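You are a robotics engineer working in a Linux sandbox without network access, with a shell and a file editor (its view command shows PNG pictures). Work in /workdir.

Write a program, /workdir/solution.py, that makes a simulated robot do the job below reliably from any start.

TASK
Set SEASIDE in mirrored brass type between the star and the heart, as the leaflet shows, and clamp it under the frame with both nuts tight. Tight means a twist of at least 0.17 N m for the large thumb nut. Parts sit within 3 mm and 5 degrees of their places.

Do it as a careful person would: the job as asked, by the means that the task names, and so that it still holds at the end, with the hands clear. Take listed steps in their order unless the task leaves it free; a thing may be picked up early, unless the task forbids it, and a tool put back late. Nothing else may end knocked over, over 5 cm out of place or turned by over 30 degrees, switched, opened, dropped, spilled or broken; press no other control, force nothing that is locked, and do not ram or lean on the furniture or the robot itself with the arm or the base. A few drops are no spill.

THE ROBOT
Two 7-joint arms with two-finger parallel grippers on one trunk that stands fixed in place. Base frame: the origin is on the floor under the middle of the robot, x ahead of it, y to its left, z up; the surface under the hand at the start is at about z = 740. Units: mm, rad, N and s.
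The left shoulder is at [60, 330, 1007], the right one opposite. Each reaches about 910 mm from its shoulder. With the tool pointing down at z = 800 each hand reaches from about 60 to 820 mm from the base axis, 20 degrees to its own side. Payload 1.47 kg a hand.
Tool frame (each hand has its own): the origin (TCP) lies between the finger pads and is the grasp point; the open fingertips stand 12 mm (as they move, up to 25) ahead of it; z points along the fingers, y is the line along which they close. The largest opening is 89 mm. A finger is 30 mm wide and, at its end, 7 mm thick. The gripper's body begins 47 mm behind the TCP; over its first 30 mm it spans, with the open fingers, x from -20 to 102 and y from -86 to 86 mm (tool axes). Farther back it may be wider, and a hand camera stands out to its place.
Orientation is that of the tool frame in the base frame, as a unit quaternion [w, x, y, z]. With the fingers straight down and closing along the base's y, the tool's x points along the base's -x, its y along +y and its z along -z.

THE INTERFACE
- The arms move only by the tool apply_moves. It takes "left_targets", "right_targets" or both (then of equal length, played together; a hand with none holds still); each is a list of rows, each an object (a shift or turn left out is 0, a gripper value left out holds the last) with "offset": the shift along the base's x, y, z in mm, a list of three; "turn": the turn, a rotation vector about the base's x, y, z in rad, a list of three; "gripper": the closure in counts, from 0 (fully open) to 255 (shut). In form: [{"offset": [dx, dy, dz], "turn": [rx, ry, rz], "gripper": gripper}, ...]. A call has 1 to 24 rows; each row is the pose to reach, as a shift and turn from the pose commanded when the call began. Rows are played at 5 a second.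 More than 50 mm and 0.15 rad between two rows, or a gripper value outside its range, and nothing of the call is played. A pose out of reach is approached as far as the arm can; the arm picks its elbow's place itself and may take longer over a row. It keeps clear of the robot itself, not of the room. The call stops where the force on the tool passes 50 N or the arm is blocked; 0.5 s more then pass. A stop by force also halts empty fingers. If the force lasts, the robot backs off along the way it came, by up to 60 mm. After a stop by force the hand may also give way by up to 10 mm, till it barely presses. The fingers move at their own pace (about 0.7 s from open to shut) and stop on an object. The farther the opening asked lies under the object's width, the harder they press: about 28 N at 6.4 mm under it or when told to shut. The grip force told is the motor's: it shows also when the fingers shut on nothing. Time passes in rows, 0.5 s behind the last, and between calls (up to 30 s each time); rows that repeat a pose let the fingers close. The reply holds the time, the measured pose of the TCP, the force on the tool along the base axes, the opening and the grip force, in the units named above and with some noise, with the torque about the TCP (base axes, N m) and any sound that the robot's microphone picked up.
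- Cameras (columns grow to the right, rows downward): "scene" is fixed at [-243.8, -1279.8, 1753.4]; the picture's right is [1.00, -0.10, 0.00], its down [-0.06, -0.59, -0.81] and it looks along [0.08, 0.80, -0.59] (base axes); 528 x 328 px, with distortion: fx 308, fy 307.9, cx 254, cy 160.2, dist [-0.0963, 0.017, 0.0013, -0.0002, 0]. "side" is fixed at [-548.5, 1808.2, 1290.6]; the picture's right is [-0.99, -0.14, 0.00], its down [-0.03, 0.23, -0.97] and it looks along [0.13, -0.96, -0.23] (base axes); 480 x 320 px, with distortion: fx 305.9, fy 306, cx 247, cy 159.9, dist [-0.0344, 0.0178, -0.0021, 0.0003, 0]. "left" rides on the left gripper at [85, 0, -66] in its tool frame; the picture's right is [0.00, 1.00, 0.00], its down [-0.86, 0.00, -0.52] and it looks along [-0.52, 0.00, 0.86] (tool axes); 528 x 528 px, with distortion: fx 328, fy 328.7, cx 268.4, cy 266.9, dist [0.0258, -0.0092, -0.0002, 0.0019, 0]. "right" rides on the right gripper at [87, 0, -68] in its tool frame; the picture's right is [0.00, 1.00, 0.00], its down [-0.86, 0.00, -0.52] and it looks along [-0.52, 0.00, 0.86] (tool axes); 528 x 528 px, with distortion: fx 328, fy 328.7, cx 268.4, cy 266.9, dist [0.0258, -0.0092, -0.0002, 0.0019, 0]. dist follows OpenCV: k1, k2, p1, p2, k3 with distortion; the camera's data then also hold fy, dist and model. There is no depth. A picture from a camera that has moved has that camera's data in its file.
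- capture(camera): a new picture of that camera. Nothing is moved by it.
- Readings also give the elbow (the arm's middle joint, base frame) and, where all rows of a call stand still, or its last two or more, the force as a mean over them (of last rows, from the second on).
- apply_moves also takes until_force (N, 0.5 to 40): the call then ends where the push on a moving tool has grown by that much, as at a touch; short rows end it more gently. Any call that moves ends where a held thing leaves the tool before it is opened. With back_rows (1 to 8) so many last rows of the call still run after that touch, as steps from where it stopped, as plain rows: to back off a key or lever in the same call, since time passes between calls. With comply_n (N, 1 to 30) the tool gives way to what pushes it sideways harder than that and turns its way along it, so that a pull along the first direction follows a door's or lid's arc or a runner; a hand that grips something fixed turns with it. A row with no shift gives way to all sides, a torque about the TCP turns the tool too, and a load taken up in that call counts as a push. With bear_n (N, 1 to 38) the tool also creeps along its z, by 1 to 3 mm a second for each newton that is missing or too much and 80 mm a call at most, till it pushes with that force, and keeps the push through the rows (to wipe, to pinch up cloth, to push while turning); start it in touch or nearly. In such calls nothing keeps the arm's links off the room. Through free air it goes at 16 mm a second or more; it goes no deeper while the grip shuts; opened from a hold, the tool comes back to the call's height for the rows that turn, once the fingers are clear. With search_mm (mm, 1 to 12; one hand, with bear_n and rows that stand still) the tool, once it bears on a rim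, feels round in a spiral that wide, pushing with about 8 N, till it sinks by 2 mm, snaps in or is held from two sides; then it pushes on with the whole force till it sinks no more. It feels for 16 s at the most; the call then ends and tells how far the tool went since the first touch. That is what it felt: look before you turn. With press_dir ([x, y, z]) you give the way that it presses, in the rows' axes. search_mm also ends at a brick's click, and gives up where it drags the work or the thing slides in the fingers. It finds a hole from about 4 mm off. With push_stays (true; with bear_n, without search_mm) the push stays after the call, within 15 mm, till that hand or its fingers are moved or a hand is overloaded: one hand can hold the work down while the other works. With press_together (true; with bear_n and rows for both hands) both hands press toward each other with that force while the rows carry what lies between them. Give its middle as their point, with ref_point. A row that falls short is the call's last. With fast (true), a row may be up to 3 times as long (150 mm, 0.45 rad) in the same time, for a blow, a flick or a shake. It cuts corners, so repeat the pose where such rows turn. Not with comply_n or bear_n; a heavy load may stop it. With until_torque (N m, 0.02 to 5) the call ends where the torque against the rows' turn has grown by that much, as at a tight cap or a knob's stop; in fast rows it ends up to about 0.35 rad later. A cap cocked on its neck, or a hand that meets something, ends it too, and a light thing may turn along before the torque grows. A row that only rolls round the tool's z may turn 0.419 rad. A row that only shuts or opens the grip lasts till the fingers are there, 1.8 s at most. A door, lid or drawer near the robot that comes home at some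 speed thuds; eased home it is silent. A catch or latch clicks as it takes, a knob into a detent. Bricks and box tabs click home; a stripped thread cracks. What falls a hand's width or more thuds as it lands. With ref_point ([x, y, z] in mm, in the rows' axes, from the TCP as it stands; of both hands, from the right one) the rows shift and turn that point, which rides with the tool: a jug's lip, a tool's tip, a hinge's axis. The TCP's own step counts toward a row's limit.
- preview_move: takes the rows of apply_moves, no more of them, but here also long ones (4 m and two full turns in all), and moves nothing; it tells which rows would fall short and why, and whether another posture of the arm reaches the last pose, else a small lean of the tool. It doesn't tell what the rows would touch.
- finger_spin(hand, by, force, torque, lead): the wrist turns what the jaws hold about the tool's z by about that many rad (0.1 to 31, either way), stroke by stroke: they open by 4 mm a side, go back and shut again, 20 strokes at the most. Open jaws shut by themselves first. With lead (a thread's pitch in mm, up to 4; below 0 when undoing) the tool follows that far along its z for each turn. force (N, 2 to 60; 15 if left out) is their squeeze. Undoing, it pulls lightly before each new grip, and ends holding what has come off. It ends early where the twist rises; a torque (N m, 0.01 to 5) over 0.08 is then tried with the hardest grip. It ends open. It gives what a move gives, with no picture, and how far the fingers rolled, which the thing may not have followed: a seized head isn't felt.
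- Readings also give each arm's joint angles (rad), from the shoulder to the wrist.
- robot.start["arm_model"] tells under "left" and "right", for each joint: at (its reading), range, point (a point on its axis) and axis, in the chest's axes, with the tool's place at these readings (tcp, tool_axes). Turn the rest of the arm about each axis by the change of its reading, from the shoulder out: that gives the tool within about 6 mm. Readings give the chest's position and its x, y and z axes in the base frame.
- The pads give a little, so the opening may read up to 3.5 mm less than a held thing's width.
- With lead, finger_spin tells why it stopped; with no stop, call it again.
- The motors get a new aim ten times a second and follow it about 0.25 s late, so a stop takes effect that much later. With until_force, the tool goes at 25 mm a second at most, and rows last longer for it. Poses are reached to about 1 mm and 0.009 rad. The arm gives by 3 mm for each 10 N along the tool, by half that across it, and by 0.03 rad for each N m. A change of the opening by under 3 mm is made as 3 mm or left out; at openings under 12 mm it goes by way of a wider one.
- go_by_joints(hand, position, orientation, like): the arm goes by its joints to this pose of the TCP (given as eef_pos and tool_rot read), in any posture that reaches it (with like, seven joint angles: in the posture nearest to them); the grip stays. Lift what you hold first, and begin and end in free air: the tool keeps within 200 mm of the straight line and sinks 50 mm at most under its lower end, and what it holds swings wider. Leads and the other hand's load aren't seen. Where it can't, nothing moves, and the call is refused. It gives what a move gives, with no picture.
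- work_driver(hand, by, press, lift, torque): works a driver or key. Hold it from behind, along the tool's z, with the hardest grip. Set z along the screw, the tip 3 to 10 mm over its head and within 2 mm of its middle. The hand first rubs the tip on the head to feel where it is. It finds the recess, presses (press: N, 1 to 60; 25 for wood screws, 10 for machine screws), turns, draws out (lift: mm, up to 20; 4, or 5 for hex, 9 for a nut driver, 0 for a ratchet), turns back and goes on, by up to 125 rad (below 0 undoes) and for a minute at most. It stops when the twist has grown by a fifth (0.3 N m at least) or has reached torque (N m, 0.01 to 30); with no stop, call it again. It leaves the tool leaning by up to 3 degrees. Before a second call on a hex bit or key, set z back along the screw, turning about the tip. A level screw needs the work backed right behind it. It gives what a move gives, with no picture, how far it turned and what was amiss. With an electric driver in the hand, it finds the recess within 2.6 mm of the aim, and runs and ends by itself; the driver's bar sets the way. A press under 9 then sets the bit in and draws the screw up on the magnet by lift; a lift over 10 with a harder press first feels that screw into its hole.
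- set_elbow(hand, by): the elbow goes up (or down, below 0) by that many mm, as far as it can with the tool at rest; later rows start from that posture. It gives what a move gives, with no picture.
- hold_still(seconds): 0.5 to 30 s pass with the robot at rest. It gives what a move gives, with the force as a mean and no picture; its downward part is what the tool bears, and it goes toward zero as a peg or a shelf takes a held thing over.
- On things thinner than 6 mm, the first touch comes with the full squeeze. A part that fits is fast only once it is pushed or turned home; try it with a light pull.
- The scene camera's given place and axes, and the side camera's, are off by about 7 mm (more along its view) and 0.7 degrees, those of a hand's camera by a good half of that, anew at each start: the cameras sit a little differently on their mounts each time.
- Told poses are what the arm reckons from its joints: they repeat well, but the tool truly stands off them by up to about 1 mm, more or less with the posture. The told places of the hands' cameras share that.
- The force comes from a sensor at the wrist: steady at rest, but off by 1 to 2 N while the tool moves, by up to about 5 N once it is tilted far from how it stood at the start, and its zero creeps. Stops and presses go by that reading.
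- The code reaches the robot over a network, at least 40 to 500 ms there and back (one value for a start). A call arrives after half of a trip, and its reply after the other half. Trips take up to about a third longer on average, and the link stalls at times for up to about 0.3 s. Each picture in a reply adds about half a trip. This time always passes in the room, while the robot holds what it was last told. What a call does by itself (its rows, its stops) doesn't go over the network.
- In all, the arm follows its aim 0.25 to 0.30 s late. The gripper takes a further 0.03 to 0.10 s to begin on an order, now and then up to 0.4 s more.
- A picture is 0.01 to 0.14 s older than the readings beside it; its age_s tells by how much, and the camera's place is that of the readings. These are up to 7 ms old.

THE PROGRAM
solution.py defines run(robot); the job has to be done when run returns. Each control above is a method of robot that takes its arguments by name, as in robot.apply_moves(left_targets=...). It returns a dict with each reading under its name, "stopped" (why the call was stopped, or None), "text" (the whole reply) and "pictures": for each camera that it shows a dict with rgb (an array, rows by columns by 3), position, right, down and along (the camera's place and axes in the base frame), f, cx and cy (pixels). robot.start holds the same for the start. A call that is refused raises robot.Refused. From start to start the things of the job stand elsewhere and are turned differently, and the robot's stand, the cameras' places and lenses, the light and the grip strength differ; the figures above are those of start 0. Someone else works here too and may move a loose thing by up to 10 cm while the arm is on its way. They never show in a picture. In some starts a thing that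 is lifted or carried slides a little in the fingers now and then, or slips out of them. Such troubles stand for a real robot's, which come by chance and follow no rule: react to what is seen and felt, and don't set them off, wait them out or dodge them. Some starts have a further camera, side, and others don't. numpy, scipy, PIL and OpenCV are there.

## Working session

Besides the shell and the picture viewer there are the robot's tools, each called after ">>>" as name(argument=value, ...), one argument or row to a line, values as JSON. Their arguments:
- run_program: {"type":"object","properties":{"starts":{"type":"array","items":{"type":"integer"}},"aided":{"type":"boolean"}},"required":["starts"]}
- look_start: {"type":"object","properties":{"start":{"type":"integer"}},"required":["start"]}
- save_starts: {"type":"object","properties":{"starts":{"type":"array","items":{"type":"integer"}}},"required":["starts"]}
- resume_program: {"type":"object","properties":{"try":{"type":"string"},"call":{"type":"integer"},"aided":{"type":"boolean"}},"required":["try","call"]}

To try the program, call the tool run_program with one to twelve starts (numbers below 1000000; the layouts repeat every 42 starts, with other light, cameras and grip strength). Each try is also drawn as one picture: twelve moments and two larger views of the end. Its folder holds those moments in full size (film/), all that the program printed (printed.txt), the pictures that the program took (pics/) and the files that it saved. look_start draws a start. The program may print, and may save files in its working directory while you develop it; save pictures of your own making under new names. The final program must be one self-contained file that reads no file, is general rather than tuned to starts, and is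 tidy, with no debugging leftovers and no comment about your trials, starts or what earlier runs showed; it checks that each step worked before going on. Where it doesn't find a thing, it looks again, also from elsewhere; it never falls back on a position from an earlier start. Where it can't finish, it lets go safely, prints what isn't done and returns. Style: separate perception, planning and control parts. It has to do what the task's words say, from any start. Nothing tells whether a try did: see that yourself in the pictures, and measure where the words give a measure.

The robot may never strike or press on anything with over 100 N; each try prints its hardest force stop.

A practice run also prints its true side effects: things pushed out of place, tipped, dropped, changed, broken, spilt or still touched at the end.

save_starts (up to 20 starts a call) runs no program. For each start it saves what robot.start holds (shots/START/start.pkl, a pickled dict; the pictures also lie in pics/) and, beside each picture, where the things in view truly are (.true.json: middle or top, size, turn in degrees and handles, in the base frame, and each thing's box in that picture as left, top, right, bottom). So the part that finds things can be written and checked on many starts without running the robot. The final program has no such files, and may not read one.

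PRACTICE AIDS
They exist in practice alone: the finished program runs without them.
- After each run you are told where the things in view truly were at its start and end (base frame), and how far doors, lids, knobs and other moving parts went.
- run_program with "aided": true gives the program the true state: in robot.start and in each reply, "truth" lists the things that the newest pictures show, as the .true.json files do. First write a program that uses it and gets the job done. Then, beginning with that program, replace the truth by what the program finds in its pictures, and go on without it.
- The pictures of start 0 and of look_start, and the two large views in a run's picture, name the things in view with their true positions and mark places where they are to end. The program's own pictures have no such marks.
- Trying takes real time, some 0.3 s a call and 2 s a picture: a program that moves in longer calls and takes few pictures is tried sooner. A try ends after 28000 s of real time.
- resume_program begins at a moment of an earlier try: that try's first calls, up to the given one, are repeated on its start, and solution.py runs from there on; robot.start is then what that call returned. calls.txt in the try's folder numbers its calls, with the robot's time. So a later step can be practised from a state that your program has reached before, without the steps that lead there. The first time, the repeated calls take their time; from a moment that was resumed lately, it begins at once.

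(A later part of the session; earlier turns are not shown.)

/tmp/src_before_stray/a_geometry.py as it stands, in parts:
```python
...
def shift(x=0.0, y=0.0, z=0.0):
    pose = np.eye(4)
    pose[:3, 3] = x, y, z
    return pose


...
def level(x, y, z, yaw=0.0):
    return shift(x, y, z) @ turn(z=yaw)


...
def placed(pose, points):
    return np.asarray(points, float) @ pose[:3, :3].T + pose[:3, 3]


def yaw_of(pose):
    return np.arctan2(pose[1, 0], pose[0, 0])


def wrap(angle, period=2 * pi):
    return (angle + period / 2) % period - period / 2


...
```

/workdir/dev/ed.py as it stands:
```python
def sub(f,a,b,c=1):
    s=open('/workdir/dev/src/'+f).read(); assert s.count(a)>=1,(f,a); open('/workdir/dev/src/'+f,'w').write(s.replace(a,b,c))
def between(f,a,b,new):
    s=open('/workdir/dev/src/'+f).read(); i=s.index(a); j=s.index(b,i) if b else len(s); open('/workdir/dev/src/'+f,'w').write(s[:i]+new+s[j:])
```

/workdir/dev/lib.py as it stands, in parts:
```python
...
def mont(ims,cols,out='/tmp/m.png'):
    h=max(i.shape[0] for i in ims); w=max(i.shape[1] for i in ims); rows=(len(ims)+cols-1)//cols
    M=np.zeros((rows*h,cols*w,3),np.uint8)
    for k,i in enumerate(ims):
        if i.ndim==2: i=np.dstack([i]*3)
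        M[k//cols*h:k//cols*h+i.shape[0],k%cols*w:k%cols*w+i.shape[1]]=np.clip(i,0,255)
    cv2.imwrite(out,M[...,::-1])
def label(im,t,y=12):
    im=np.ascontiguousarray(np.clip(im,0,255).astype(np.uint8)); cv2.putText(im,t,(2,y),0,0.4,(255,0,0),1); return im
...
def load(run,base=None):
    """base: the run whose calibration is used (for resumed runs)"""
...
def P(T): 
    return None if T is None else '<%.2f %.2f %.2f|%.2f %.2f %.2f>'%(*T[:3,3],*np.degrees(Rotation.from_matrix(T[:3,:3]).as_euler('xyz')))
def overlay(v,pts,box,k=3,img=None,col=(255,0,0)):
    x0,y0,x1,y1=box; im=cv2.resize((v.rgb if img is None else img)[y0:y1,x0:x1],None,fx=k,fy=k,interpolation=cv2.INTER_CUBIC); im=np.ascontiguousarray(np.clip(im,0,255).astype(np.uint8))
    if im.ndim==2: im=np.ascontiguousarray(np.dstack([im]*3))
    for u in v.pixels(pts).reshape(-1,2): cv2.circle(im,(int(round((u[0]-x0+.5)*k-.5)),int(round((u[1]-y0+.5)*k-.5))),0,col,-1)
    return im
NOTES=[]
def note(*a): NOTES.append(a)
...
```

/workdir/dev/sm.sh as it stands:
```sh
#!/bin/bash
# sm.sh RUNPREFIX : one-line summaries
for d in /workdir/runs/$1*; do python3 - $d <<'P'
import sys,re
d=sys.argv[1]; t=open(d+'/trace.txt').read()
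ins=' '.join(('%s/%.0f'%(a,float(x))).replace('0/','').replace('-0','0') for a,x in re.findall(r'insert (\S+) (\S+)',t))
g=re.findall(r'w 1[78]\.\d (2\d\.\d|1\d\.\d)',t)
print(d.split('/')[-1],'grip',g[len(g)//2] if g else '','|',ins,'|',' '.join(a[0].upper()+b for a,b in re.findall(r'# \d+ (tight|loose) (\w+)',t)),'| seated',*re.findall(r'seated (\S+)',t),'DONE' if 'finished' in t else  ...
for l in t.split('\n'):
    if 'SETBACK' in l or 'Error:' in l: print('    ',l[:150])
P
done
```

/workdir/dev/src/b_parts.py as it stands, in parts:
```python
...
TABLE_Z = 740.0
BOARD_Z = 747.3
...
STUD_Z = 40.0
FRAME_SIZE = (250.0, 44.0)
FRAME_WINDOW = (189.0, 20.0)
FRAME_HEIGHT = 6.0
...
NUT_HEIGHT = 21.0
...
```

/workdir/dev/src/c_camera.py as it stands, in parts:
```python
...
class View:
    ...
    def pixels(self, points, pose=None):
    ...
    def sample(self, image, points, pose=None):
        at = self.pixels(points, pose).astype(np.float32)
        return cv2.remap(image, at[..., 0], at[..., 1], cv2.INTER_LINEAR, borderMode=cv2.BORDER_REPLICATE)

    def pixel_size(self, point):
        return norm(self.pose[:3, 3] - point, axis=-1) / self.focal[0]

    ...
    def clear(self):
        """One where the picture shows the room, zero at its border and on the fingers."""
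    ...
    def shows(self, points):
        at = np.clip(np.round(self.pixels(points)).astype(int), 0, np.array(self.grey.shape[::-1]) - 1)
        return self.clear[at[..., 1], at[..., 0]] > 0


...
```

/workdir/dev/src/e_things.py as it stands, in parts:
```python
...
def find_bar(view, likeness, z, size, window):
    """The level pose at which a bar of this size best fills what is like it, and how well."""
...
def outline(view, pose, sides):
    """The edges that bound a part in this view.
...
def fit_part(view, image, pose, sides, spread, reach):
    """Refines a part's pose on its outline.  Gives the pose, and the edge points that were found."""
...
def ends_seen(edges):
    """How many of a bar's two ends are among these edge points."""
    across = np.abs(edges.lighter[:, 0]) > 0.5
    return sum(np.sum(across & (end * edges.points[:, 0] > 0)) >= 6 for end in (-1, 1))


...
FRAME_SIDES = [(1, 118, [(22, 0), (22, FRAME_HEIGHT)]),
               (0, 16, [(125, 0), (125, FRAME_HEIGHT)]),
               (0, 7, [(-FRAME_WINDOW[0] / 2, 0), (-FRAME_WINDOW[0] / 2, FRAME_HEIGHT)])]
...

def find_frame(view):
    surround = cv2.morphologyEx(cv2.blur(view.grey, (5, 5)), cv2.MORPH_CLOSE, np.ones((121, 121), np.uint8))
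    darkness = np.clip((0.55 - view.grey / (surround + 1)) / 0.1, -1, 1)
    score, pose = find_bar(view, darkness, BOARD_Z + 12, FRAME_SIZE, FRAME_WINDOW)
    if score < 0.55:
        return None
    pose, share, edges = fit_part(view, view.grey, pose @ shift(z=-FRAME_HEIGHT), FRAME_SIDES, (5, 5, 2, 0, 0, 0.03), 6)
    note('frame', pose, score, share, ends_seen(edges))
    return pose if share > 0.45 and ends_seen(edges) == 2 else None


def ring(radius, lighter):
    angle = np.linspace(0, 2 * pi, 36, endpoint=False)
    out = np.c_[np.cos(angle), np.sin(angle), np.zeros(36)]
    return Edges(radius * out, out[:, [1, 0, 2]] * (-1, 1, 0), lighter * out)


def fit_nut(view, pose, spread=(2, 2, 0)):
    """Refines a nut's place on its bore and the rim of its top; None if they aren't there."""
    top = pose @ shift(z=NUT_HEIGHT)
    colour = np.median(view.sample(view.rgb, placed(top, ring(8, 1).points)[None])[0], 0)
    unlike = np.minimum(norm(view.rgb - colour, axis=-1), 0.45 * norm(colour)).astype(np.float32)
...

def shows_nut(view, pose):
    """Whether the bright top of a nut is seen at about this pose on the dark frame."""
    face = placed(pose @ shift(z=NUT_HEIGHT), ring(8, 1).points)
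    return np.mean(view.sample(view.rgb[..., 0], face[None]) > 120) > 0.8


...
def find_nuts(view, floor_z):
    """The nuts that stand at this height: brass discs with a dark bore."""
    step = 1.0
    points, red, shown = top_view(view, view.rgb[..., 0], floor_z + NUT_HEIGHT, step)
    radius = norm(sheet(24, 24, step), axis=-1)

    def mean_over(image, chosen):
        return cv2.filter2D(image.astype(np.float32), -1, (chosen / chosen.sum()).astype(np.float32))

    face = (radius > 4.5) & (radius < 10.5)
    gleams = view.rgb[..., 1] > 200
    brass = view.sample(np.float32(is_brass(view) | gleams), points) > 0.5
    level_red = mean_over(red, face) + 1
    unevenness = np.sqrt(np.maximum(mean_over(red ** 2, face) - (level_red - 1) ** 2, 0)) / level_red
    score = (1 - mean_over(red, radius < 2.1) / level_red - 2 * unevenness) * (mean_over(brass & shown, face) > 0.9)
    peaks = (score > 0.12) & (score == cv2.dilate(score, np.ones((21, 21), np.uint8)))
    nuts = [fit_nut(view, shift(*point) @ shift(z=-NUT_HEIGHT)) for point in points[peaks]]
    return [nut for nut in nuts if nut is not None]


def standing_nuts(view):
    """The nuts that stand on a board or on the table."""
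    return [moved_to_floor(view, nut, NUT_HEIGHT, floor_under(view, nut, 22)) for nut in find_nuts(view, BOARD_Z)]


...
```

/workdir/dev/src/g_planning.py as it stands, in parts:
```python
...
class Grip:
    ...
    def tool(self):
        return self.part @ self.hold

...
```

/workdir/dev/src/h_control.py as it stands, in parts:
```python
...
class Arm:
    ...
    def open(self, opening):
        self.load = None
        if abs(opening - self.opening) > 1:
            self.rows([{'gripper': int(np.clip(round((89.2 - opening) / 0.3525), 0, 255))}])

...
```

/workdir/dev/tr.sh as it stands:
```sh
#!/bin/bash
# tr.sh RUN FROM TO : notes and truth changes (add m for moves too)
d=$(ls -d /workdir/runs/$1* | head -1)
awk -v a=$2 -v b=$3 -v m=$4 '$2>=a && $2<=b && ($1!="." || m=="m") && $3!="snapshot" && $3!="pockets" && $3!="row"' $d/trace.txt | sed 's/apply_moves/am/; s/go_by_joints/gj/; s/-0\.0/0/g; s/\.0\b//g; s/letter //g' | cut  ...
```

```bash
cd /workdir/dev; ./sm.sh 029; for s in 14 22 28 29; do echo == $s; a=$(grep -m1 DROP /workdir/runs/029_start$s/trace.txt | cut -d' ' -f2); ./tr.sh 029_start$s $a 900 | grep -E "DROP|SETBACK|^T|resting|chosen|strays \[\[| frame <" | grep -v "held fr"| sed 's/large thumb //g; s/clamp //g' | cut -c1-150 | head -22; done
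```

```text
029_start14 grip 28.4 | 0 0 1/0 0 0 0 0 0 0 0 0 |  | seated 
     # 209 SETBACK lay_frame [] a part slipped out of the right hand
     # 250 SETBACK put_nut [-1] a part slipped out of the right hand
     # 360 SETBACK put_nut [1] a part slipped out of the right hand
     # 387 SETBACK put_nut [1] the right hand missed its grip
     # 414 SETBACK put_nut [1] the right hand missed its grip
     # 441 SETBACK put_nut [1] the right hand missed its grip
     # 467 SETBACK put_nut [1] the right hand missed its grip
     # 494 SETBACK put_nut [1] the right hand missed its grip
     # 521 SETBACK put_nut [1] the right hand missed its grip
029_start22 grip 24.4 | 0 3 0 0 2/0 0 0 0 0 0 0 |  | seated 
     # 218 SETBACK lay_frame [] a part slipped out of the right hand
     # 259 SETBACK put_nut [-1] a part slipped out of the right hand
     # 336 SETBACK put_nut [1] the right hand missed its grip
     # 361 SETBACK put_nut [1] the right hand missed its grip
     # 386 SETBACK put_nut [1] the right hand missed its grip
     # 411 SETBACK put_nut [1] the right hand missed its grip
     # 438 SETBACK put_nut [1] the right hand missed its grip
     # 463 SETBACK put_nut [1] the right hand missed its grip
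     # 488 SETBACK put_nut [1] the right hand missed its grip
029_start28 grip 28.1 | 2 0 0 0 0 0 0 0 0 1 |  | seated 
     # 212 SETBACK lay_frame [] a part slipped out of the right hand
     # 230 SETBACK lay_frame [] the right hand missed its grip
     # 248 SETBACK lay_frame [] a part slipped out of the right hand
     # 288 SETBACK put_nut [-1] a part slipped out of the right hand
     # 313 SETBACK put_nut [-1] the right hand missed its grip
     # 338 SETBACK put_nut [-1] the right hand missed its grip
     # 363 SETBACK put_nut [-1] the right hand missed its grip
     # 388 SETBACK put_nut [-1] the right hand missed its grip
     # 413 SETBACK put_nut [-1] the right hand missed its grip
     # 438 SETBACK put_nut [-1] the right hand missed its grip
029_start29 grip 27.7 | 2/0 0 0 0 0 0 0 0 3/0 0 2 0 | T7 T7 T0 | seated 0.75 1.25 1.00 DONE
     # 263 SETBACK lay_frame [] a part slipped out of the right hand
     # 304 SETBACK put_nut [-1] a part slipped out of the right hand
     # 424 SETBACK put_nut [1] a part slipped out of the right hand
== 14
# 208 DROP <707.1 -293.3 813.3|180 0 103.3> 0.02 0 0
# 209 SETBACK lay_frame [] a part slipped out of the right hand
T 215 frame(709, -308, 756) y-77 t3
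# 215 frame <712.4 -307.5 745.6|0 0 101.3> 0.92 0.97 2
# 219 frame <707.9 -307.2 747.7|0 0 103.3> 0.93 0.73 2
T 227 frame(708, -308, 798) y-77 t3
T 230 frame(402, -7, 793) y-89 t1
T 233 frame(402, -7, 788) y-89 t1
T 238 frame(401, -7, 763) y-90 t0
# 249 DROP <594.3 -315.6 828.6|180 40 90> 0.02 40 0
# 250 SETBACK put_nut [-1] a part slipped out of the right hand
T 257 nut(593, -328, 759) y-129 t65
# 261 strays [[596.24 -327.51 755.00]]
# 265 strays [[593.69 -326.61 755.00]]
# 265 chosen <593.7 -326.6 747.3|0 0 120> <0 0 27.5|180 0 180> 50 4.00
T 282 nut(355, -198, 752) y-69 t65
# 282 strays [[354.91 -196.20 755.00]]
# 285 resting 65.00 <355.3 -197.1 740|0 0 75.7> [784 784 768 0 592 16 546 550 628 666 666 652]
# 285 chosen <355.3 -197.1 740|0 0 75.7> <12.5 0 26.3|180 0 0> 41.00 4.91
T 302 nut(351, -195, 750) y-44 t0
T 321 nut(399, 20, 808) y-61 t0
T 328 s type(401, -8, 766) y-90 t0; i type(401, 13, 766) y-89 t0; d type(401, 34, 766) y-90 t0; e type(401, -50, 766) y-89 t0; nut(401, 104, 783) y-60
== 22
# 217 DROP <519.9 -126.9 808.6|-180 0 -94.8> 0.50 0 0
# 218 SETBACK lay_frame [] a part slipped out of the right hand
T 224 frame(520, -114, 750) y-96 t0
# 224 frame <521.9 -113.9 748.1|0 0 84.2> 0.79 0.98 2
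# 228 frame <519.9 -115.8 748.3|0 0 84.1> 0.91 0.85 2
T 236 frame(520, -115, 792) y-96 t0
T 239 frame(402, 6, 792) y-89 t0
T 242 frame(401, 5, 786) y-89 t0
T 247 frame(402, 6, 763) y-89 t0
# 258 DROP <542.2 -221.6 828.7|-140 0 90> 0.02 0 40
# 259 SETBACK put_nut [-1] a part slipped out of the right hand
T 266 nut(486, -222, 758) y-76 t180
# 270 strays [[488.23 -222.59 755.00]]
T 290 nut(398, 41, 808) y-101 t0
T 297 nut(400, 118, 783) y-101 t0
# 325 strays [[488.32 -222.80 755.00]]
# 336 SETBACK put_nut [1] the right hand missed its grip
# 347 strays [[489.53 -222.26 755.00]]
# 361 SETBACK put_nut [1] the right hand missed its grip
T 368 nut(487, -222, 758) y-76 t180
# 372 strays [[489.65 -222.77 755.00]]
# 386 SETBACK put_nut [1] the right hand missed its grip
== 28
# 211 DROP <597 -221.9 808.3|-180 0 93.8> 0.35 0 0
# 212 SETBACK lay_frame [] a part slipped out of the right hand
T 218 frame(593, -238, 762) y-82 t9; nut(598, -307, 758) y-84 t0; nut(602, -363, 758) y-61 t0
# 218 frame <586 -240.5 769.1|0 0 104.2> 0.75 0.81 2
# 222 frame <595.2 -253.6 754|0 0 97.9> 0.89 0.61 1
# 226 frame <587.3 -240.4 768.6|0 0 104.3> 0.74 0.81 2
# 230 SETBACK lay_frame [] the right hand missed its grip
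T 236 frame(619, -229, 750) y-65 t3; nut(615, -299, 760) y-65 t90
# 236 frame <614.7 -230.3 753.4|0 0 117.2> 0.87 0.94 2
# 240 frame <619.2 -228.5 752|0 0 115> 0.84 0.85 2
T 247 frame(618, -229, 788) y-65 t3; nut(612, -297, 760) y-65 t90
# 248 SETBACK lay_frame [] a part slipped out of the right hand
T 254 frame(597, -210, 749) y-57 t3; nut(614, -301, 760) y-65 t90
# 254 frame <591.1 -209.2 754.3|0 0 125> 0.85 0.93 2
# 258 frame <596.9 -208.8 750|0 0 123.5> 0.85 0.89 2
T 265 frame(597, -210, 789) y-57 t3
T 268 frame(403, -6, 793) y-91 t1
T 271 frame(401, -5, 787) y-91 t1
T 276 frame(402, -4, 763) y-91 t0
# 287 DROP <425.3 -146.7 834.9|-180 40 90> 0.85 40 0
# 288 SETBACK put_nut [-1] a part slipped out of the right hand
T 295 nut(428, -215, 750) y69 t180
== 29
# 262 DROP <628.8 -238.4 808|180 0 -93> 0.35 0 0
# 263 SETBACK lay_frame [] a part slipped out of the right hand
T 269 frame(628, -221, 750) y-96 t0
# 269 frame <627.6 -222.2 747.5|0 0 83.7> 0.74 0.98 2
# 273 frame <628.3 -221.7 747.2|0 0 83.7> 0.94 0.79 2
T 281 frame(628, -222, 793) y-96 t0
T 284 frame(401, -5, 793) y-90 t0
T 287 frame(401, -5, 787) y-90 t0
T 292 frame(401, -5, 763) y-90 t0
# 303 DROP <658.9 -303.6 829|140 0 90> 0.02 0 40
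# 304 SETBACK put_nut [-1] a part slipped out of the right hand
T 311 nut(691, -293, 760) y91 t90
# 315 strays [[700.82 -294.09 755.00]]
# 320 strays [[694.03 -293.11 755.00]]
# 320 chosen <694 -293.1 747.3|0 0 150> <0 0 27.5|180 0 180> 50 6.00
T 337 nut(346, -194, 752) y51 t90
# 337 strays [[347.99 -195.02 755.00]]
# 340 resting 90.00 <346.3 -193.6 740|0 0 -40> [1006 1006 976 714 700 716 0 638 796 1070 1070 1072]
# 340 chosen <346.3 -193.6 740|0 0 -40> <12.5 0 26.3|180 0 0> 41.00 9.02
T 357 nut(351, -198, 750) y-116 t0
T 376 nut(402, 25, 806) y-35 t0
T 383 e type(401, 57, 766) y-90 t0; a type(400, -26, 766) y-90 t0; d type(401, 36, 766) y-90 t0; nut(401, 107, 783) y-35 t0
```

```bash
cd /workdir/dev; cat > /tmp/b.py <<'E'
from lib import *
import os
ims=[]; 
def crops(run,tilt,k):
    V=load(run); out=[]; last=None
    for n,v in V.items():
        if v.side!='right' or not v.truth: continue
        for t in v.truth:
            if 'nut' in t['name'] and t.get('tilt')==tilt and t['centre'][2]<762:
                p=np.array(t['centre']); 
                if not v.shows(p[None])[0]: continue
                key=tuple(np.round(v.tool[:3,3]/30))
                if key==last: continue
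                last=key
                c=v.pixels(p); r=int(22/v.pixel_size(p)); x,y=c.astype(int)
                if min(x,y)<r or max(x,y)>527-r: continue
                f=[q for q in standing_nuts(v) if norm(q[:2,3]-p[:2])<10]
                out.append(label(cv2.resize(v.rgb[y-r:y+r,x-r:x+r],(160,160),interpolation=cv2.INTER_CUBIC),f'{run[-2:]} {n} t{tilt} {len(f)}'))
        if len(out)>=k: break
    return out[:k]
for run in ('029_start14','029_start22','029_start28'): ims+=crops(run,180,5)+crops(run,0,3)
mont(ims,8)
E
./py /tmp/b.py
```

```text
(no output)
```

View /tmp/m.png

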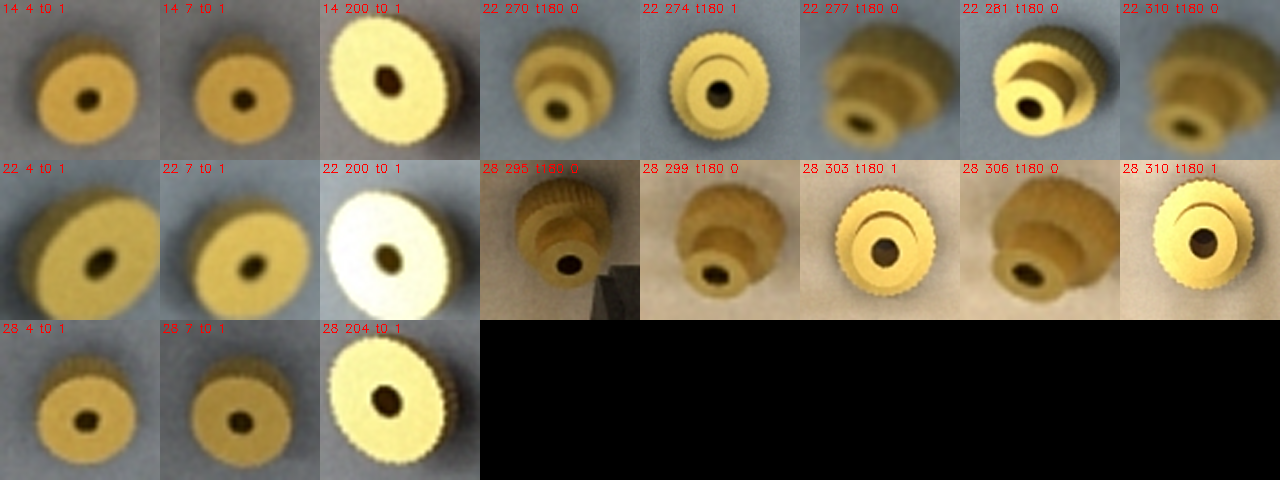

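```bash
cd /workdir/dev; cat > /tmp/b.py <<'E'
from lib import *
import os
def stat(v,nut):
    top=nut@shift(z=NUT_HEIGHT)
    face=v.sample(v.rgb[...,1],placed(top,np.array([ring(r,1).points for r in np.arange(5.5,10.1,0.5)])))
    return np.percentile(face.min(0)/np.median(face,0),15)
R={}
for d in sorted(glob.glob('/workdir/runs/02[49]*')):
    V=load(os.path.basename(d))
    for n,v in V.items():
        if v.side!='right' or not v.truth: continue
        T=[t for t in v.truth if 'nut' in t['name'] and t['centre'][2]<762]
        if not T or (n%2 and all(t.get('tilt')==0 for t in T)): continue
        for q in find_nuts(v,BOARD_Z):
            for t in T:
                if norm(q[:2,3]-t['centre'][:2])<12: R.setdefault(t.get('tilt'),[]).append((round(float(stat(v,q)),2),round(float(v.pixel_size(q[:3,3])),1),d[-2:],n))
for k,r in R.items(): r.sort(); print(k,len(r),r[:8],r[-5:])
E
./py /tmp/b.py
```

```text
0 110 [(0.94, 1.9, '20', 276), (0.95, 1.4, '22', 277), (0.95, 1.7, '22', 204), (0.95, 1.9, '20', 276), (0.95, 1.9, 't8', 236), (0.95, 2.0, '20', 270), (0.96, 0.5, '19', 280), (0.96, 0.6, '14', 312)] [(0.99, 1.3, 't8', 4), (0.99, 1.6, '29', 236), (0.99, 1.6, '29', 250), (0.99, 1.7, '29', 236), (0.99, 1.7, '29', 250)]
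180 25 [(0.48, 0.6, '28', 428), (0.5, 0.6, '28', 353), (0.5, 0.6, '28', 403), (0.51, 0.6, '28', 303), (0.56, 0.6, '28', 378), (0.6, 0.5, '28', 385), (0.63, 0.5, '28', 360), (0.64, 0.5, '28', 310)] [(0.72, 0.6, '22', 329), (0.73, 0.6, '22', 351), (0.73, 0.6, '22', 453), (0.73, 0.6, '22', 478), (0.74, 0.6, '22', 401)]
```

```bash
cd /workdir/dev; python3 - <<'E'
from ed import *
sub('e_things.py','''def shows_nut(view, pose):''','''def has_flat_top(view, nut):
    """Whether the nut's top is plain.  One that stands on its head shows the shaded side of its shank."""
    rings = np.array([ring(radius, 1).points for radius in np.arange(5.5, 10.1, 0.5)])
    face = view.sample(view.rgb[..., 1], placed(nut @ shift(z=NUT_HEIGHT), rings)) + 1
    return np.percentile(face.min(0) / np.median(face, 0), 15) > 0.87


def shows_nut(view, pose):''')
sub('e_things.py','return [nut for nut in nuts if nut is not None]','return [nut for nut in nuts if nut is not None and has_flat_top(view, nut)]')
E
./tr.sh 029_start28 226 249 m | cut -c1-170; cat > /tmp/b.py <<'E'
from lib import *
V=load('029_start28'); ims=[]
for n in (218,222,226,236,240,254,258):
    v=V[n]; t=[t for t in v.truth if 'frame' in t['name']][0]
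    p=find_frame(v); print(n,t['centre'],t['yaw'],t['tilt'],P(p))
    surround = cv2.morphologyEx(cv2.blur(v.grey, (5, 5)), cv2.MORPH_CLOSE, np.ones((121, 121), np.uint8))
    darkness = np.clip((0.55 - v.grey / (surround + 1)) / 0.1, -1, 1)
    score, p = find_bar(v, darkness, BOARD_Z + 12, FRAME_SIZE, FRAME_WINDOW); p=p@shift(z=-6)
    for k in range(2):
        p,share,ed=fit_part(v,v.grey,p,FRAME_SIDES,(5,5,5,0.05,0.1,0.05),6); print('    ',P(p),round(share,2),ends_seen(ed))
    if n in (218,226,240): ims.append(overlay(v,placed(p,outline(v,p,FRAME_SIDES).points),(0,0,528,400),k=1))
mont(ims,3)
E
./py /tmp/b.py
```

```text
# 226 frame <587.3 -240.4 768.6|0 0 104.3> 0.74 0.81 2
# 226 plan <587.3 -240.4 768.6|0 0 -75.7> <-15 0 17.9|180 0 180> 62 3.84
. 227 am r  373.4 [404.9, -176.6, 1080] F [-0.2, 0.3, -0.5] w 62.3 0  
. 228 am r  376.4 [583.9, -225.9, 856.6] F [-0.3, 0.2, -0.1] w 62.3 0.1  
. 229 am r {'until_force': 5} 380.7 [583.6, -226, 786.2] F [-0.2, -0.1, -0.1] w 62.3 0.1  
. 230 am r  382.4 [583.9, -225.7, 786.5] F [-0.4, 0, -0.3] w 12 28.1  
# 230 SETBACK lay_frame [] the right hand missed its grip
. 231 am r  383.4 [583.8, -225.7, 786.5] F [-0.3, 0.2, -0.2] w 20.3 0.3  
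. 232 am r  384.9 [583.4, -226, 857.1] F [-0.5, -0.2, -0.4] w 20.3 0.1  
. 233 gj r  387.1 [429.2, -226.1, 1080.2] F [-0.1, -0.3, -0.2] w 20.3 0.1  
. 234 am r  388.8 [429.5, -226, 1080.4] F [-0.1, 0, -0.2] w 88 0  
T 236 clamp frame(619, -229, 750) y-65 t3; large thumb nut(615, -299, 760) y-65 t90
# 236 frame <614.7 -230.3 753.4|0 0 117.2> 0.87 0.94 2
# 236 plan <614.7 -230.3 753.4|0 0 -62.8> <-15 0 17.9|180 0 180> 62 4.07
. 237 gj r  392.7 [608.4, -216.4, 989.6] F [-0.2, -0.2, -0.5] w 88 0  
. 238 am r  394 [608.3, -216.4, 990.4] F [-0.4, 0.1, -0.3] w 61.9 0.1  
# 240 frame <619.2 -228.5 752|0 0 115> 0.84 0.85 2
# 240 plan <619.2 -228.5 752|0 0 -65> <-15 0 17.9|180 0 180> 62 1.20
. 241 am r  397.5 [612.6, -215.3, 857.4] F [-0.7, 0, -0.1] w 61.9 0.1  
. 242 am r {'until_force': 5} 402.2 [613.3, -215.1, 774] F [-0.5, -0.2, -0.2] w 61.9 0  
. 243 am r {'until_force': 5} 403.3 [613.5, -214.9, 770.6] F [-0.6, -0.2, -0.1] w 61.9 0.1  
. 244 am r  405.1 [613.7, -215.1, 771.6] F [0.1, -0.4, 3] w 44.1 28.1  
. 245 am r  406.2 [612.5, -215, 808.9] F [-0.2, -0.2, -1.7] w 44.1 28  
T 247 clamp frame(618, -229, 788) y-65 t3; large thumb nut(612, -297, 760) y-65 t90
# 247 held frame <-0.9 0 -4.6|0 -2.9 0.2> 0.95 0
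. 248 am r  409.1 [546.8, -146.5, 811.1] F [-0.1, -0.3, -0.2] w 0 21.1 row 5: the held thing left the tool 
# 248 SETBACK lay_frame [] a part slipped out of the right hand
. 249 am r  410.2 [546.5, -146.3, 811] F [-0.3, -0.2, 0] w 8 0.1  
218 [593.0, -238.0, 762.0] -82.0 9 <586.01 -240.49 769.11|0.00 0.00 104.23>
     <592.28 -237.83 759.27|0.36 9.06 97.96> 0.96 2
     <592.42 -237.71 759.04|0.16 9.32 97.77> 0.96 2
222 [593.0, -238.0, 762.0] -82.0 9 None
     <592.91 -236.54 759.27|-0.64 8.74 97.93> 0.81 2
     <592.91 -236.55 759.29|-0.67 8.73 97.93> 0.81 2
226 [593.0, -238.0, 762.0] -82.0 9 <587.25 -240.37 768.59|0.00 0.00 104.26>
     <593.03 -237.60 759.44|0.42 8.94 98.03> 0.96 2
     <593.15 -237.51 759.26|0.24 9.15 97.88> 0.96 2
236 [619.0, -229.0, 750.0] -65.0 3 <614.67 -230.28 753.42|0.00 0.00 117.25>
     <618.52 -229.00 747.21|1.66 3.16 115.19> 0.94 2
     <618.76 -228.91 746.84|1.57 3.34 115.07> 0.94 2
240 [619.0, -229.0, 750.0] -65.0 3 <619.16 -228.54 752.01|0.00 0.00 115.04>
     <618.94 -227.95 746.65|0.72 3.37 115.12> 0.92 2
     <618.94 -227.95 746.64|0.71 3.38 115.12> 0.92 2
254 [597.0, -210.0, 749.0] -57.0 3 <591.13 -209.24 754.30|0.00 0.00 125.04>
     <596.55 -209.69 746.52|1.59 2.60 123.63> 0.94 2
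     <597.21 -209.71 745.57|1.38 2.86 123.49> 0.94 2
258 [597.0, -210.0, 749.0] -57.0 3 <596.85 -208.78 750.00|0.00 0.00 123.51>
     <596.71 -208.52 746.47|0.61 2.30 123.52> 0.9 2
     <596.71 -208.52 746.47|0.67 2.30 123.52> 0.9 2
```

View /tmp/m.png

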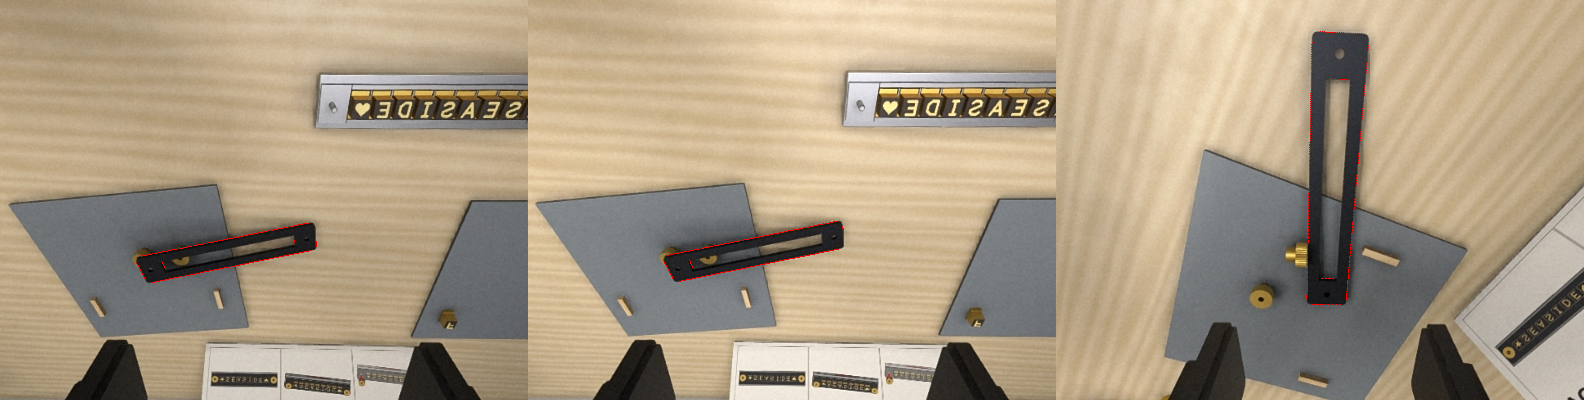

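```bash
cd /workdir/dev; python3 - <<'E'
from ed import *
between('e_things.py','def find_frame(view):','def ring(','''def find_frame(view):
    """The frame, on its rests or, after a fall, lying aslant on other things."""
    surround = cv2.morphologyEx(cv2.blur(view.grey, (5, 5)), cv2.MORPH_CLOSE, np.ones((121, 121), np.uint8))
    darkness = np.clip((0.55 - view.grey / (surround + 1)) / 0.1, -1, 1)
    for top_z in (BOARD_Z + 12, TABLE_Z + STUD_Z):
        score, pose = find_bar(view, darkness, top_z, FRAME_SIZE, FRAME_WINDOW)
        if score < 0.45:
            continue
        pose = pose @ shift(z=-FRAME_HEIGHT)
        for _ in range(2):
            pose, share, edges = fit_part(view, view.grey, pose, FRAME_SIDES, (5, 5, 5, 0.05, 0.1, 0.05), 6)
        note('free frame', pose, score, share, ends_seen(edges))
        if tilt_of(pose) < radians(2.5):
            pose = level(*pose[:3, 3], yaw_of(pose))
            pose, share, edges = fit_part(view, view.grey, pose, FRAME_SIDES, (5, 5, 2, 0, 0, 0.03), 4)
        if share > 0.6 and ends_seen(edges) == 2:
            return pose
    return None


''')
sub('a_geometry.py','''def wrap(angle''','''def tilt_of(pose):
    return np.arccos(np.clip(pose[2, 2], -1, 1))


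def wrap(angle''')
E
cat > /tmp/b.py <<'E'
from lib import *
import os
R=[]; fp=0; nv=0
for d in sorted(glob.glob('/workdir/runs/02[1-5]*')):
    try: V=load(os.path.basename(d))
    except Exception: continue
    for n,v in V.items():
        if v.side!='right' or not v.truth or v.tool[2,3]<960 or v.camera.wood_warmth is None: continue
        T=[t for t in v.truth if t['name']=='clamp frame']
        NOTES.clear(); p=find_frame(v); nv+=1
        if not T:
            if p is not None: print('false',d[-10:],n,P(p))
            continue
        t=T[0]; 
        if t['centre'][2]>760: continue
        fr=[x for x in NOTES if x[0]=='free frame']
        if p is None: print('none',d[-10:],n,[(round(x[2],2),round(x[3],2),x[4]) for x in fr]); continue
        R.append((*(p[:3,3]+(0,0,3)-t['centre']),np.degrees(wrap(yaw_of(p)-radians(t['yaw']),pi)),np.degrees(tilt_of(fr[-1][1])),t.get('tilt',0),fr[-1][2],fr[-1][3],v.tool[2,3]))
R=np.array(R,float); print(nv,len(R))
for z in (990,1030):
    r=R[abs(R[:,-1]-z)<10]; print(z,len(r),'mean',r.mean(0),'\n std',r.std(0),'\n max',np.abs(r).max(0),'\n min',r.min(0))
E
./py /tmp/b.py
```

```text
none 23_start18 30 [(0.57, (0.49), np.int64(1))]
none 23_start18 60 [(0.73, (0.92), np.int64(1)), (0.76, (0.91), np.int64(1))]
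none 23_start19 75 [(0.5, (0.89), np.int64(1)), (0.59, (0.66), np.int64(1))]
none 23_start22 45 [(0.74, (0.78), np.int64(1)), (0.72, (0.79), np.int64(1))]
none 23_start22 60 [(0.75, (0.78), np.int64(1)), (0.71, (0.79), np.int64(1))]
none 24_start19 225 [(0.75, (0.9), np.int64(1)), (0.72, (0.91), np.int64(1))]
none 24_start19 228 [(0.78, (0.87), np.int64(1)), (0.75, (0.89), np.int64(1))]
none 24_start20 270 []
none 24_start20 273 []
none 24_start20 276 [(0.46, (0.96), np.int64(1))]
none 24_start22 212 [(0.58, (0.93), np.int64(1)), (0.64, (0.91), np.int64(1))]
none 24_start24 286 [(0.63, (0.85), np.int64(1)), (0.62, (0.84), np.int64(1))]
none 24_start24 300 [(0.63, (0.87), np.int64(1)), (0.62, (0.87), np.int64(1))]
none 024_start8 230 []
none 024_start8 233 []
none 024_start8 236 [(0.51, (0.91), np.int64(1)), (0.52, (0.88), np.int64(1))]
310 94
990 15 mean [  1.89  -0.89  22.7   -0.58  10.68   0.2    0.97   0.66 990.01] 
 std [0.74 1.75 4.49 0.66 1.86 0.75 0.01 0.03 0.22] 
 max [  3.06   3.81  27.47   1.27  12.88   3.     0.99   0.74 990.4 ] 
 min [  0.34  -3.81  11.72  -1.27   6.28   0.     0.95   0.62 989.6 ]
1030 56 mean [  -0.2    -0.7    -0.14    0.18    1.85    0.11    0.94    0.95 1030.06] 
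 std [1.52 0.86 1.43 0.72 1.76 0.56 0.04 0.04 0.24] 
 max [   5.68    3.47    7.46    2.33    5.99    3.      0.99    0.99 1030.5 ] 
 min [  -5.68   -3.47   -7.46   -1.41    0.17    0.      0.79    0.83 1029.3 ]
```

```bash
cd /workdir/dev; cat > /tmp/b.py <<'E'
from lib import *
import os
ims=[]
for run in ('024_start19','024_start22','024_start8','024_start15'):
    V=load(run)
    for n,v in V.items():
        if v.side!='right' or abs(v.tool[2,3]-990)>5: continue
        t=[t for t in v.truth if t['name']=='clamp frame'][0]
        NOTES.clear(); p=find_frame(v); fr=[x for x in NOTES if x[0]=='free frame']
        print(run,n,t['centre'],t['yaw'],P(p),[(P(x[1]),round(x[2],2),round(x[3],2),x[4]) for x in fr])
        p=fr[0][1]
        ims.append(overlay(v,placed(p,outline(v,p,FRAME_SIDES).points),(130,0,400,400),k=2 if 0 else 1))
mont(ims,5)
E
./py /tmp/b.py
```

```text
024_start19 221 [647.0, -305.0, 759.0] -92.0 <648.14 -306.24 778.42|0.23 -10.53 87.42> [('<648.14 -306.24 778.42|0.23 -10.53 87.42>', 0.97, (0.65), np.int64(2))]
024_start19 238 [647.0, -305.0, 759.0] -92.0 <648.60 -303.98 777.65|0.48 10.29 88.62> [('<648.60 -303.98 777.65|0.48 10.29 88.62>', 0.97, (0.71), np.int64(2))]
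024_start22 208 [646.0, -239.0, 759.0] -101.0 <646.99 -241.32 770.20|0.51 -7.14 78.76> [('<646.99 -241.32 770.20|0.51 -7.14 78.76>', 0.96, (0.64), np.int64(2))]
024_start22 219 [646.0, -239.0, 759.0] -101.0 <648.48 -236.03 774.41|1.92 8.49 79.91> [('<648.48 -236.03 774.41|1.92 8.49 79.91>', 0.97, (0.74), np.int64(2))]
```

View /tmp/m.png

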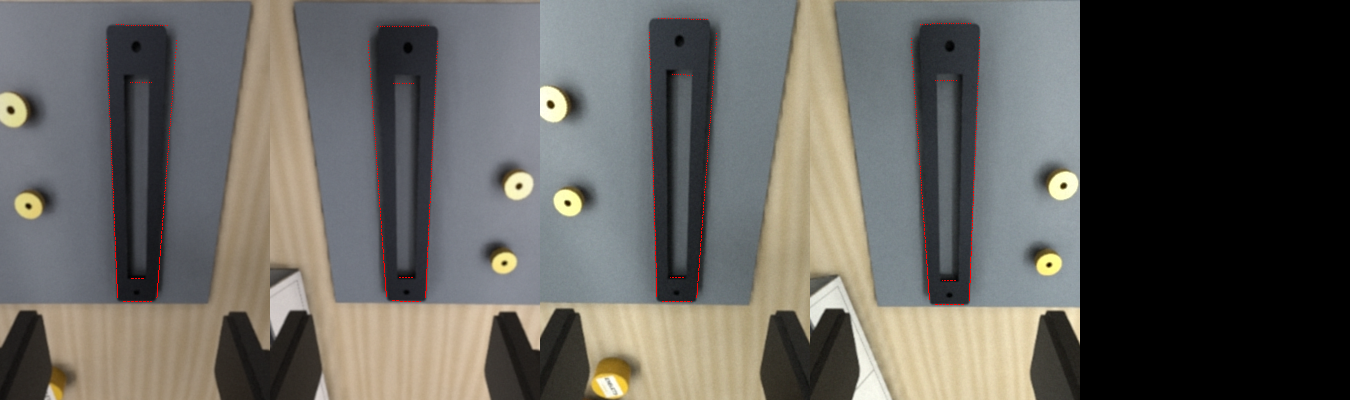

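```bash
cd /workdir/dev; cat > /tmp/b.py <<'E'
from lib import *
import os
D=[]
for d in sorted(glob.glob('/workdir/runs/02[1-59]*')):
    try: V=load(os.path.basename(d))
    except Exception: continue
    for n,v in V.items():
        if v.side!='right' or not v.truth or v.tool[2,3]<985 or v.camera.wood_warmth is None: continue
        T=[t for t in v.truth if t['name']=='clamp frame']
        if not T or (T[0]['centre'][2]>760 and not T[0].get('tilt')): continue
        surround = cv2.morphologyEx(cv2.blur(v.grey, (5, 5)), cv2.MORPH_CLOSE, np.ones((121, 121), np.uint8))
        darkness = np.clip((0.55 - v.grey / (surround + 1)) / 0.1, -1, 1)
        score, p = find_bar(v, darkness, BOARD_Z + 12, FRAME_SIZE, FRAME_WINDOW)
        if score<0.55: continue
        del v.warmth,v.yellowness; v.rgb=None
        D.append((d[-11:],n,v,T[0],p@shift(z=-6)))
pickle.dump([(a,n,vars(v)|{'camera':vars(v.camera)},t,p) for a,n,v,t,p in D],open('/tmp/frames.pkl','wb')); print(len(D))
E
./py /tmp/b.py; cat > /tmp/b.py <<'E'
from lib import *
D=[]
for a,n,w,t,p in pickle.load(open('/tmp/frames.pkl','rb')):
    v=object.__new__(View); c=object.__new__(Camera); vars(c).update(w['camera']); vars(v).update(w); v.camera=c; D.append((a,n,v,t,p))
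def err(p,t): return [*(p[:3,3]+(0,0,3)-t['centre']),np.degrees(wrap(yaw_of(p)-radians(t['yaw']),pi)),np.degrees(tilt_of(p))-t.get('tilt',0)]
for name,f in (('lin',lambda g:g),('log',lambda g:np.log(g+5))):
    R=[]
    for a,n,v,t,p0 in D:
        im=f(v.grey)
        p,s,e=fit_part(v,im,p0,FRAME_SIDES,(5,5,2,0,0,0.03),6)
        if ends_seen(e)<2: continue
        q,s2,e2=fit_part(v,im,p,FRAME_SIDES,(5,5,5,0.05,0.1,0.05),4); q,s2,e2=fit_part(v,im,q,FRAME_SIDES,(5,5,5,0.05,0.1,0.05),4)
        R.append([*err(p,t),s,*err(q,t),s2,v.tool[2,3],t.get('tilt',0)])
    R=np.array(R)
    for nm,m in (('990',(R[:,-2]<1000)&(R[:,-1]==0)),('hi',(R[:,-2]>1000)&(R[:,-1]==0))):
        r=R[m]; print(name,nm,len(r),'\n mean',r.mean(0)[:-2],'\n max ',np.abs(r).max(0)[:-2],'min share',r[:,5].min(),'max gain',(r[:,11]-r[:,5]).max())
    print(R[R[:,-1]>5])
E
./py /tmp/b.py
```

```text
127
lin 990 17 
 mean [ 1.03  0.01  0.23 -0.48  0.    0.55  1.53 -0.46 18.29 -0.35  8.84  0.68] 
 max  [ 4.29  2.27  2.85  2.65  0.    0.85  3.    3.81 27.87  1.28 12.78  0.88] min share 0.3131578947368421 max gain 0.33947368421052637
lin hi 80 
 mean [ 0.06 -0.77 -0.18  0.04  0.    0.93 -0.14 -0.85 -0.18  0.22  1.7   0.95] 
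 max  [3.34 5.35 3.98 0.62 0.   0.99 7.4  3.6  7.12 2.34 5.96 0.99] min share 0.6578947368421053 max gain 0.19736842105263153
[[  -6.99   -2.49   10.11    6.23   -9.      0.81   -0.58    0.29    0.04   -0.23    0.32    0.96 1079.8     9.  ]
 [  -5.75   -2.37    9.59    6.26   -9.      0.81    0.15    0.49    0.26   -0.12    0.15    0.96 1080.      9.  ]]
log 990 17 
 mean [ 0.44 -0.04 -0.24  0.07  0.    0.69  1.31 -0.53 13.52 -0.27  6.95  0.73] 
 max  [ 1.78  1.87  1.24  0.51  0.    0.89  3.21  2.9  25.11  1.25 11.93  0.9 ] min share 0.5815789473684211 max gain 0.10789473684210527
log hi 81 
 mean [ 3.2   1.84 -0.75 -0.01  0.    0.95  3.38  1.68 -1.07  0.16  1.94  0.96] 
 max  [206.11 219.24   5.13   2.78   0.     1.   204.24 220.88   9.93   3.63  16.76   1.  ] min share 0.25 max gain 0.32105263157894737
[[  -5.9    -2.51    8.73    6.11   -9.      0.77   -0.18    0.49   -0.67   -0.61    0.84    0.99 1079.8     9.  ]
 [  -5.09   -2.44    8.87    6.12   -9.      0.77    0.57    0.73   -0.51   -0.59    0.79    0.99 1080.      9.  ]]
```

```bash
cd /workdir/dev; python3 - <<'E'
s=open('/tmp/b.py').read()
s=s.replace("(('lin',lambda g:g),('log',lambda g:np.log(g+5)))","(('ratio',lambda g:np.log((g+5)/(cv2.erode(cv2.blur(g,(3,3)),np.ones((7,7)))+5))),('hp',lambda g:np.log(g+5)-cv2.GaussianBlur(np.log(g+5),(0,0),2.5)))")
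s=s.replace("if ends_seen(e)<2: continue","if ends_seen(e)<2 or abs(err(p,t)[0])>100: print('skip',a,n,round(s,2),end='; '); continue")
open('/tmp/b.py','w').write(s)
E
./py /tmp/b.py
```

```text
skip 024_start19 225 0.9; skip 024_start19 228 0.89; skip 024_start19 231 0.27; skip 024_start22 208 0.67; skip 024_start22 212 0.91; skip 024_start24 283 0.85; skip 024_start24 286 0.91; skip 024_start24 297 0.86; skip 024_start24 300 0.91; skip 029_start22 204 0.91; skip 029_start28 222 0.62; skip 029_start29 233 0.89; skip 029_start29 236 0.89; skip 029_start29 247 0.89; skip 029_start29 250 0.91; ratio 990 18 
 mean [ 0.45 -0.12 -0.31  0.08  0.    0.69  0.81 -0.48  6.89 -0.1   4.02  0.77] 
 max  [ 1.83  1.88  1.34  0.52  0.    0.98  2.29  2.69 10.46  0.63  6.05  0.98] min share 0.5815789473684211 max gain 0.19210526315789478
ratio hi 80 
 mean [ 0.69 -0.9  -0.72  0.03  0.    0.97  1.12 -1.13 -1.27  0.01  1.68  0.97] 
 max  [4.85 6.08 5.27 0.69 0.   1.   7.85 7.03 9.73 2.31 4.19 1.  ] min share 0.8796296296296297 max gain 0.02777777777777779
[[  -5.82   -2.54    8.64    6.11   -9.      0.78   -0.14    0.49   -0.73   -0.63    0.87    1.   1079.8     9.  ]
 [  -5.12   -2.42    8.9     6.12   -9.      0.77    0.58    0.74   -0.53   -0.61    0.82    0.99 1080.      9.  ]]
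skip 024_start19 225 0.88; skip 024_start19 228 0.88; skip 024_start19 231 0.27; skip 024_start22 208 0.6; skip 024_start22 212 0.9; skip 024_start24 283 0.84; skip 024_start24 286 0.87; skip 024_start24 297 0.85; skip 024_start24 300 0.88; skip 029_start22 200 0.65; skip 029_start22 204 0.9; skip 029_start28 222 0.64; skip 029_start29 233 0.88; skip 029_start29 236 0.88; skip 029_start29 247 0.88; skip 029_start29 250 0.88; hp 990 17 
 mean [ 0.24  0.03 -0.35  0.05  0.    0.65  0.76 -0.23  7.03 -0.05  3.99  0.69] 
 max  [ 1.38  1.85  1.2   0.51  0.    0.9   2.68  2.92 20.13  0.89 10.16  0.9 ] min share 0.5657894736842105 max gain 0.09473684210526312
hp hi 80 
 mean [ 0.71 -0.88 -0.7   0.02  0.    0.96  0.99 -1.08 -1.13  0.08  1.81  0.97] 
 max  [5.01 5.63 4.75 0.74 0.   1.   8.02 7.42 9.9  3.98 4.54 1.  ] min share 0.7631578947368421 max gain 0.09210526315789469
[[  -5.78   -2.52    8.6     6.11   -9.      0.78   -0.17    0.48   -0.65   -0.6     0.84    1.   1079.8     9.  ]
 [  -4.83   -2.39    8.51    6.12   -9.      0.77    0.57    0.72   -0.49   -0.57    0.77    1.   1080.      9.  ]]
```

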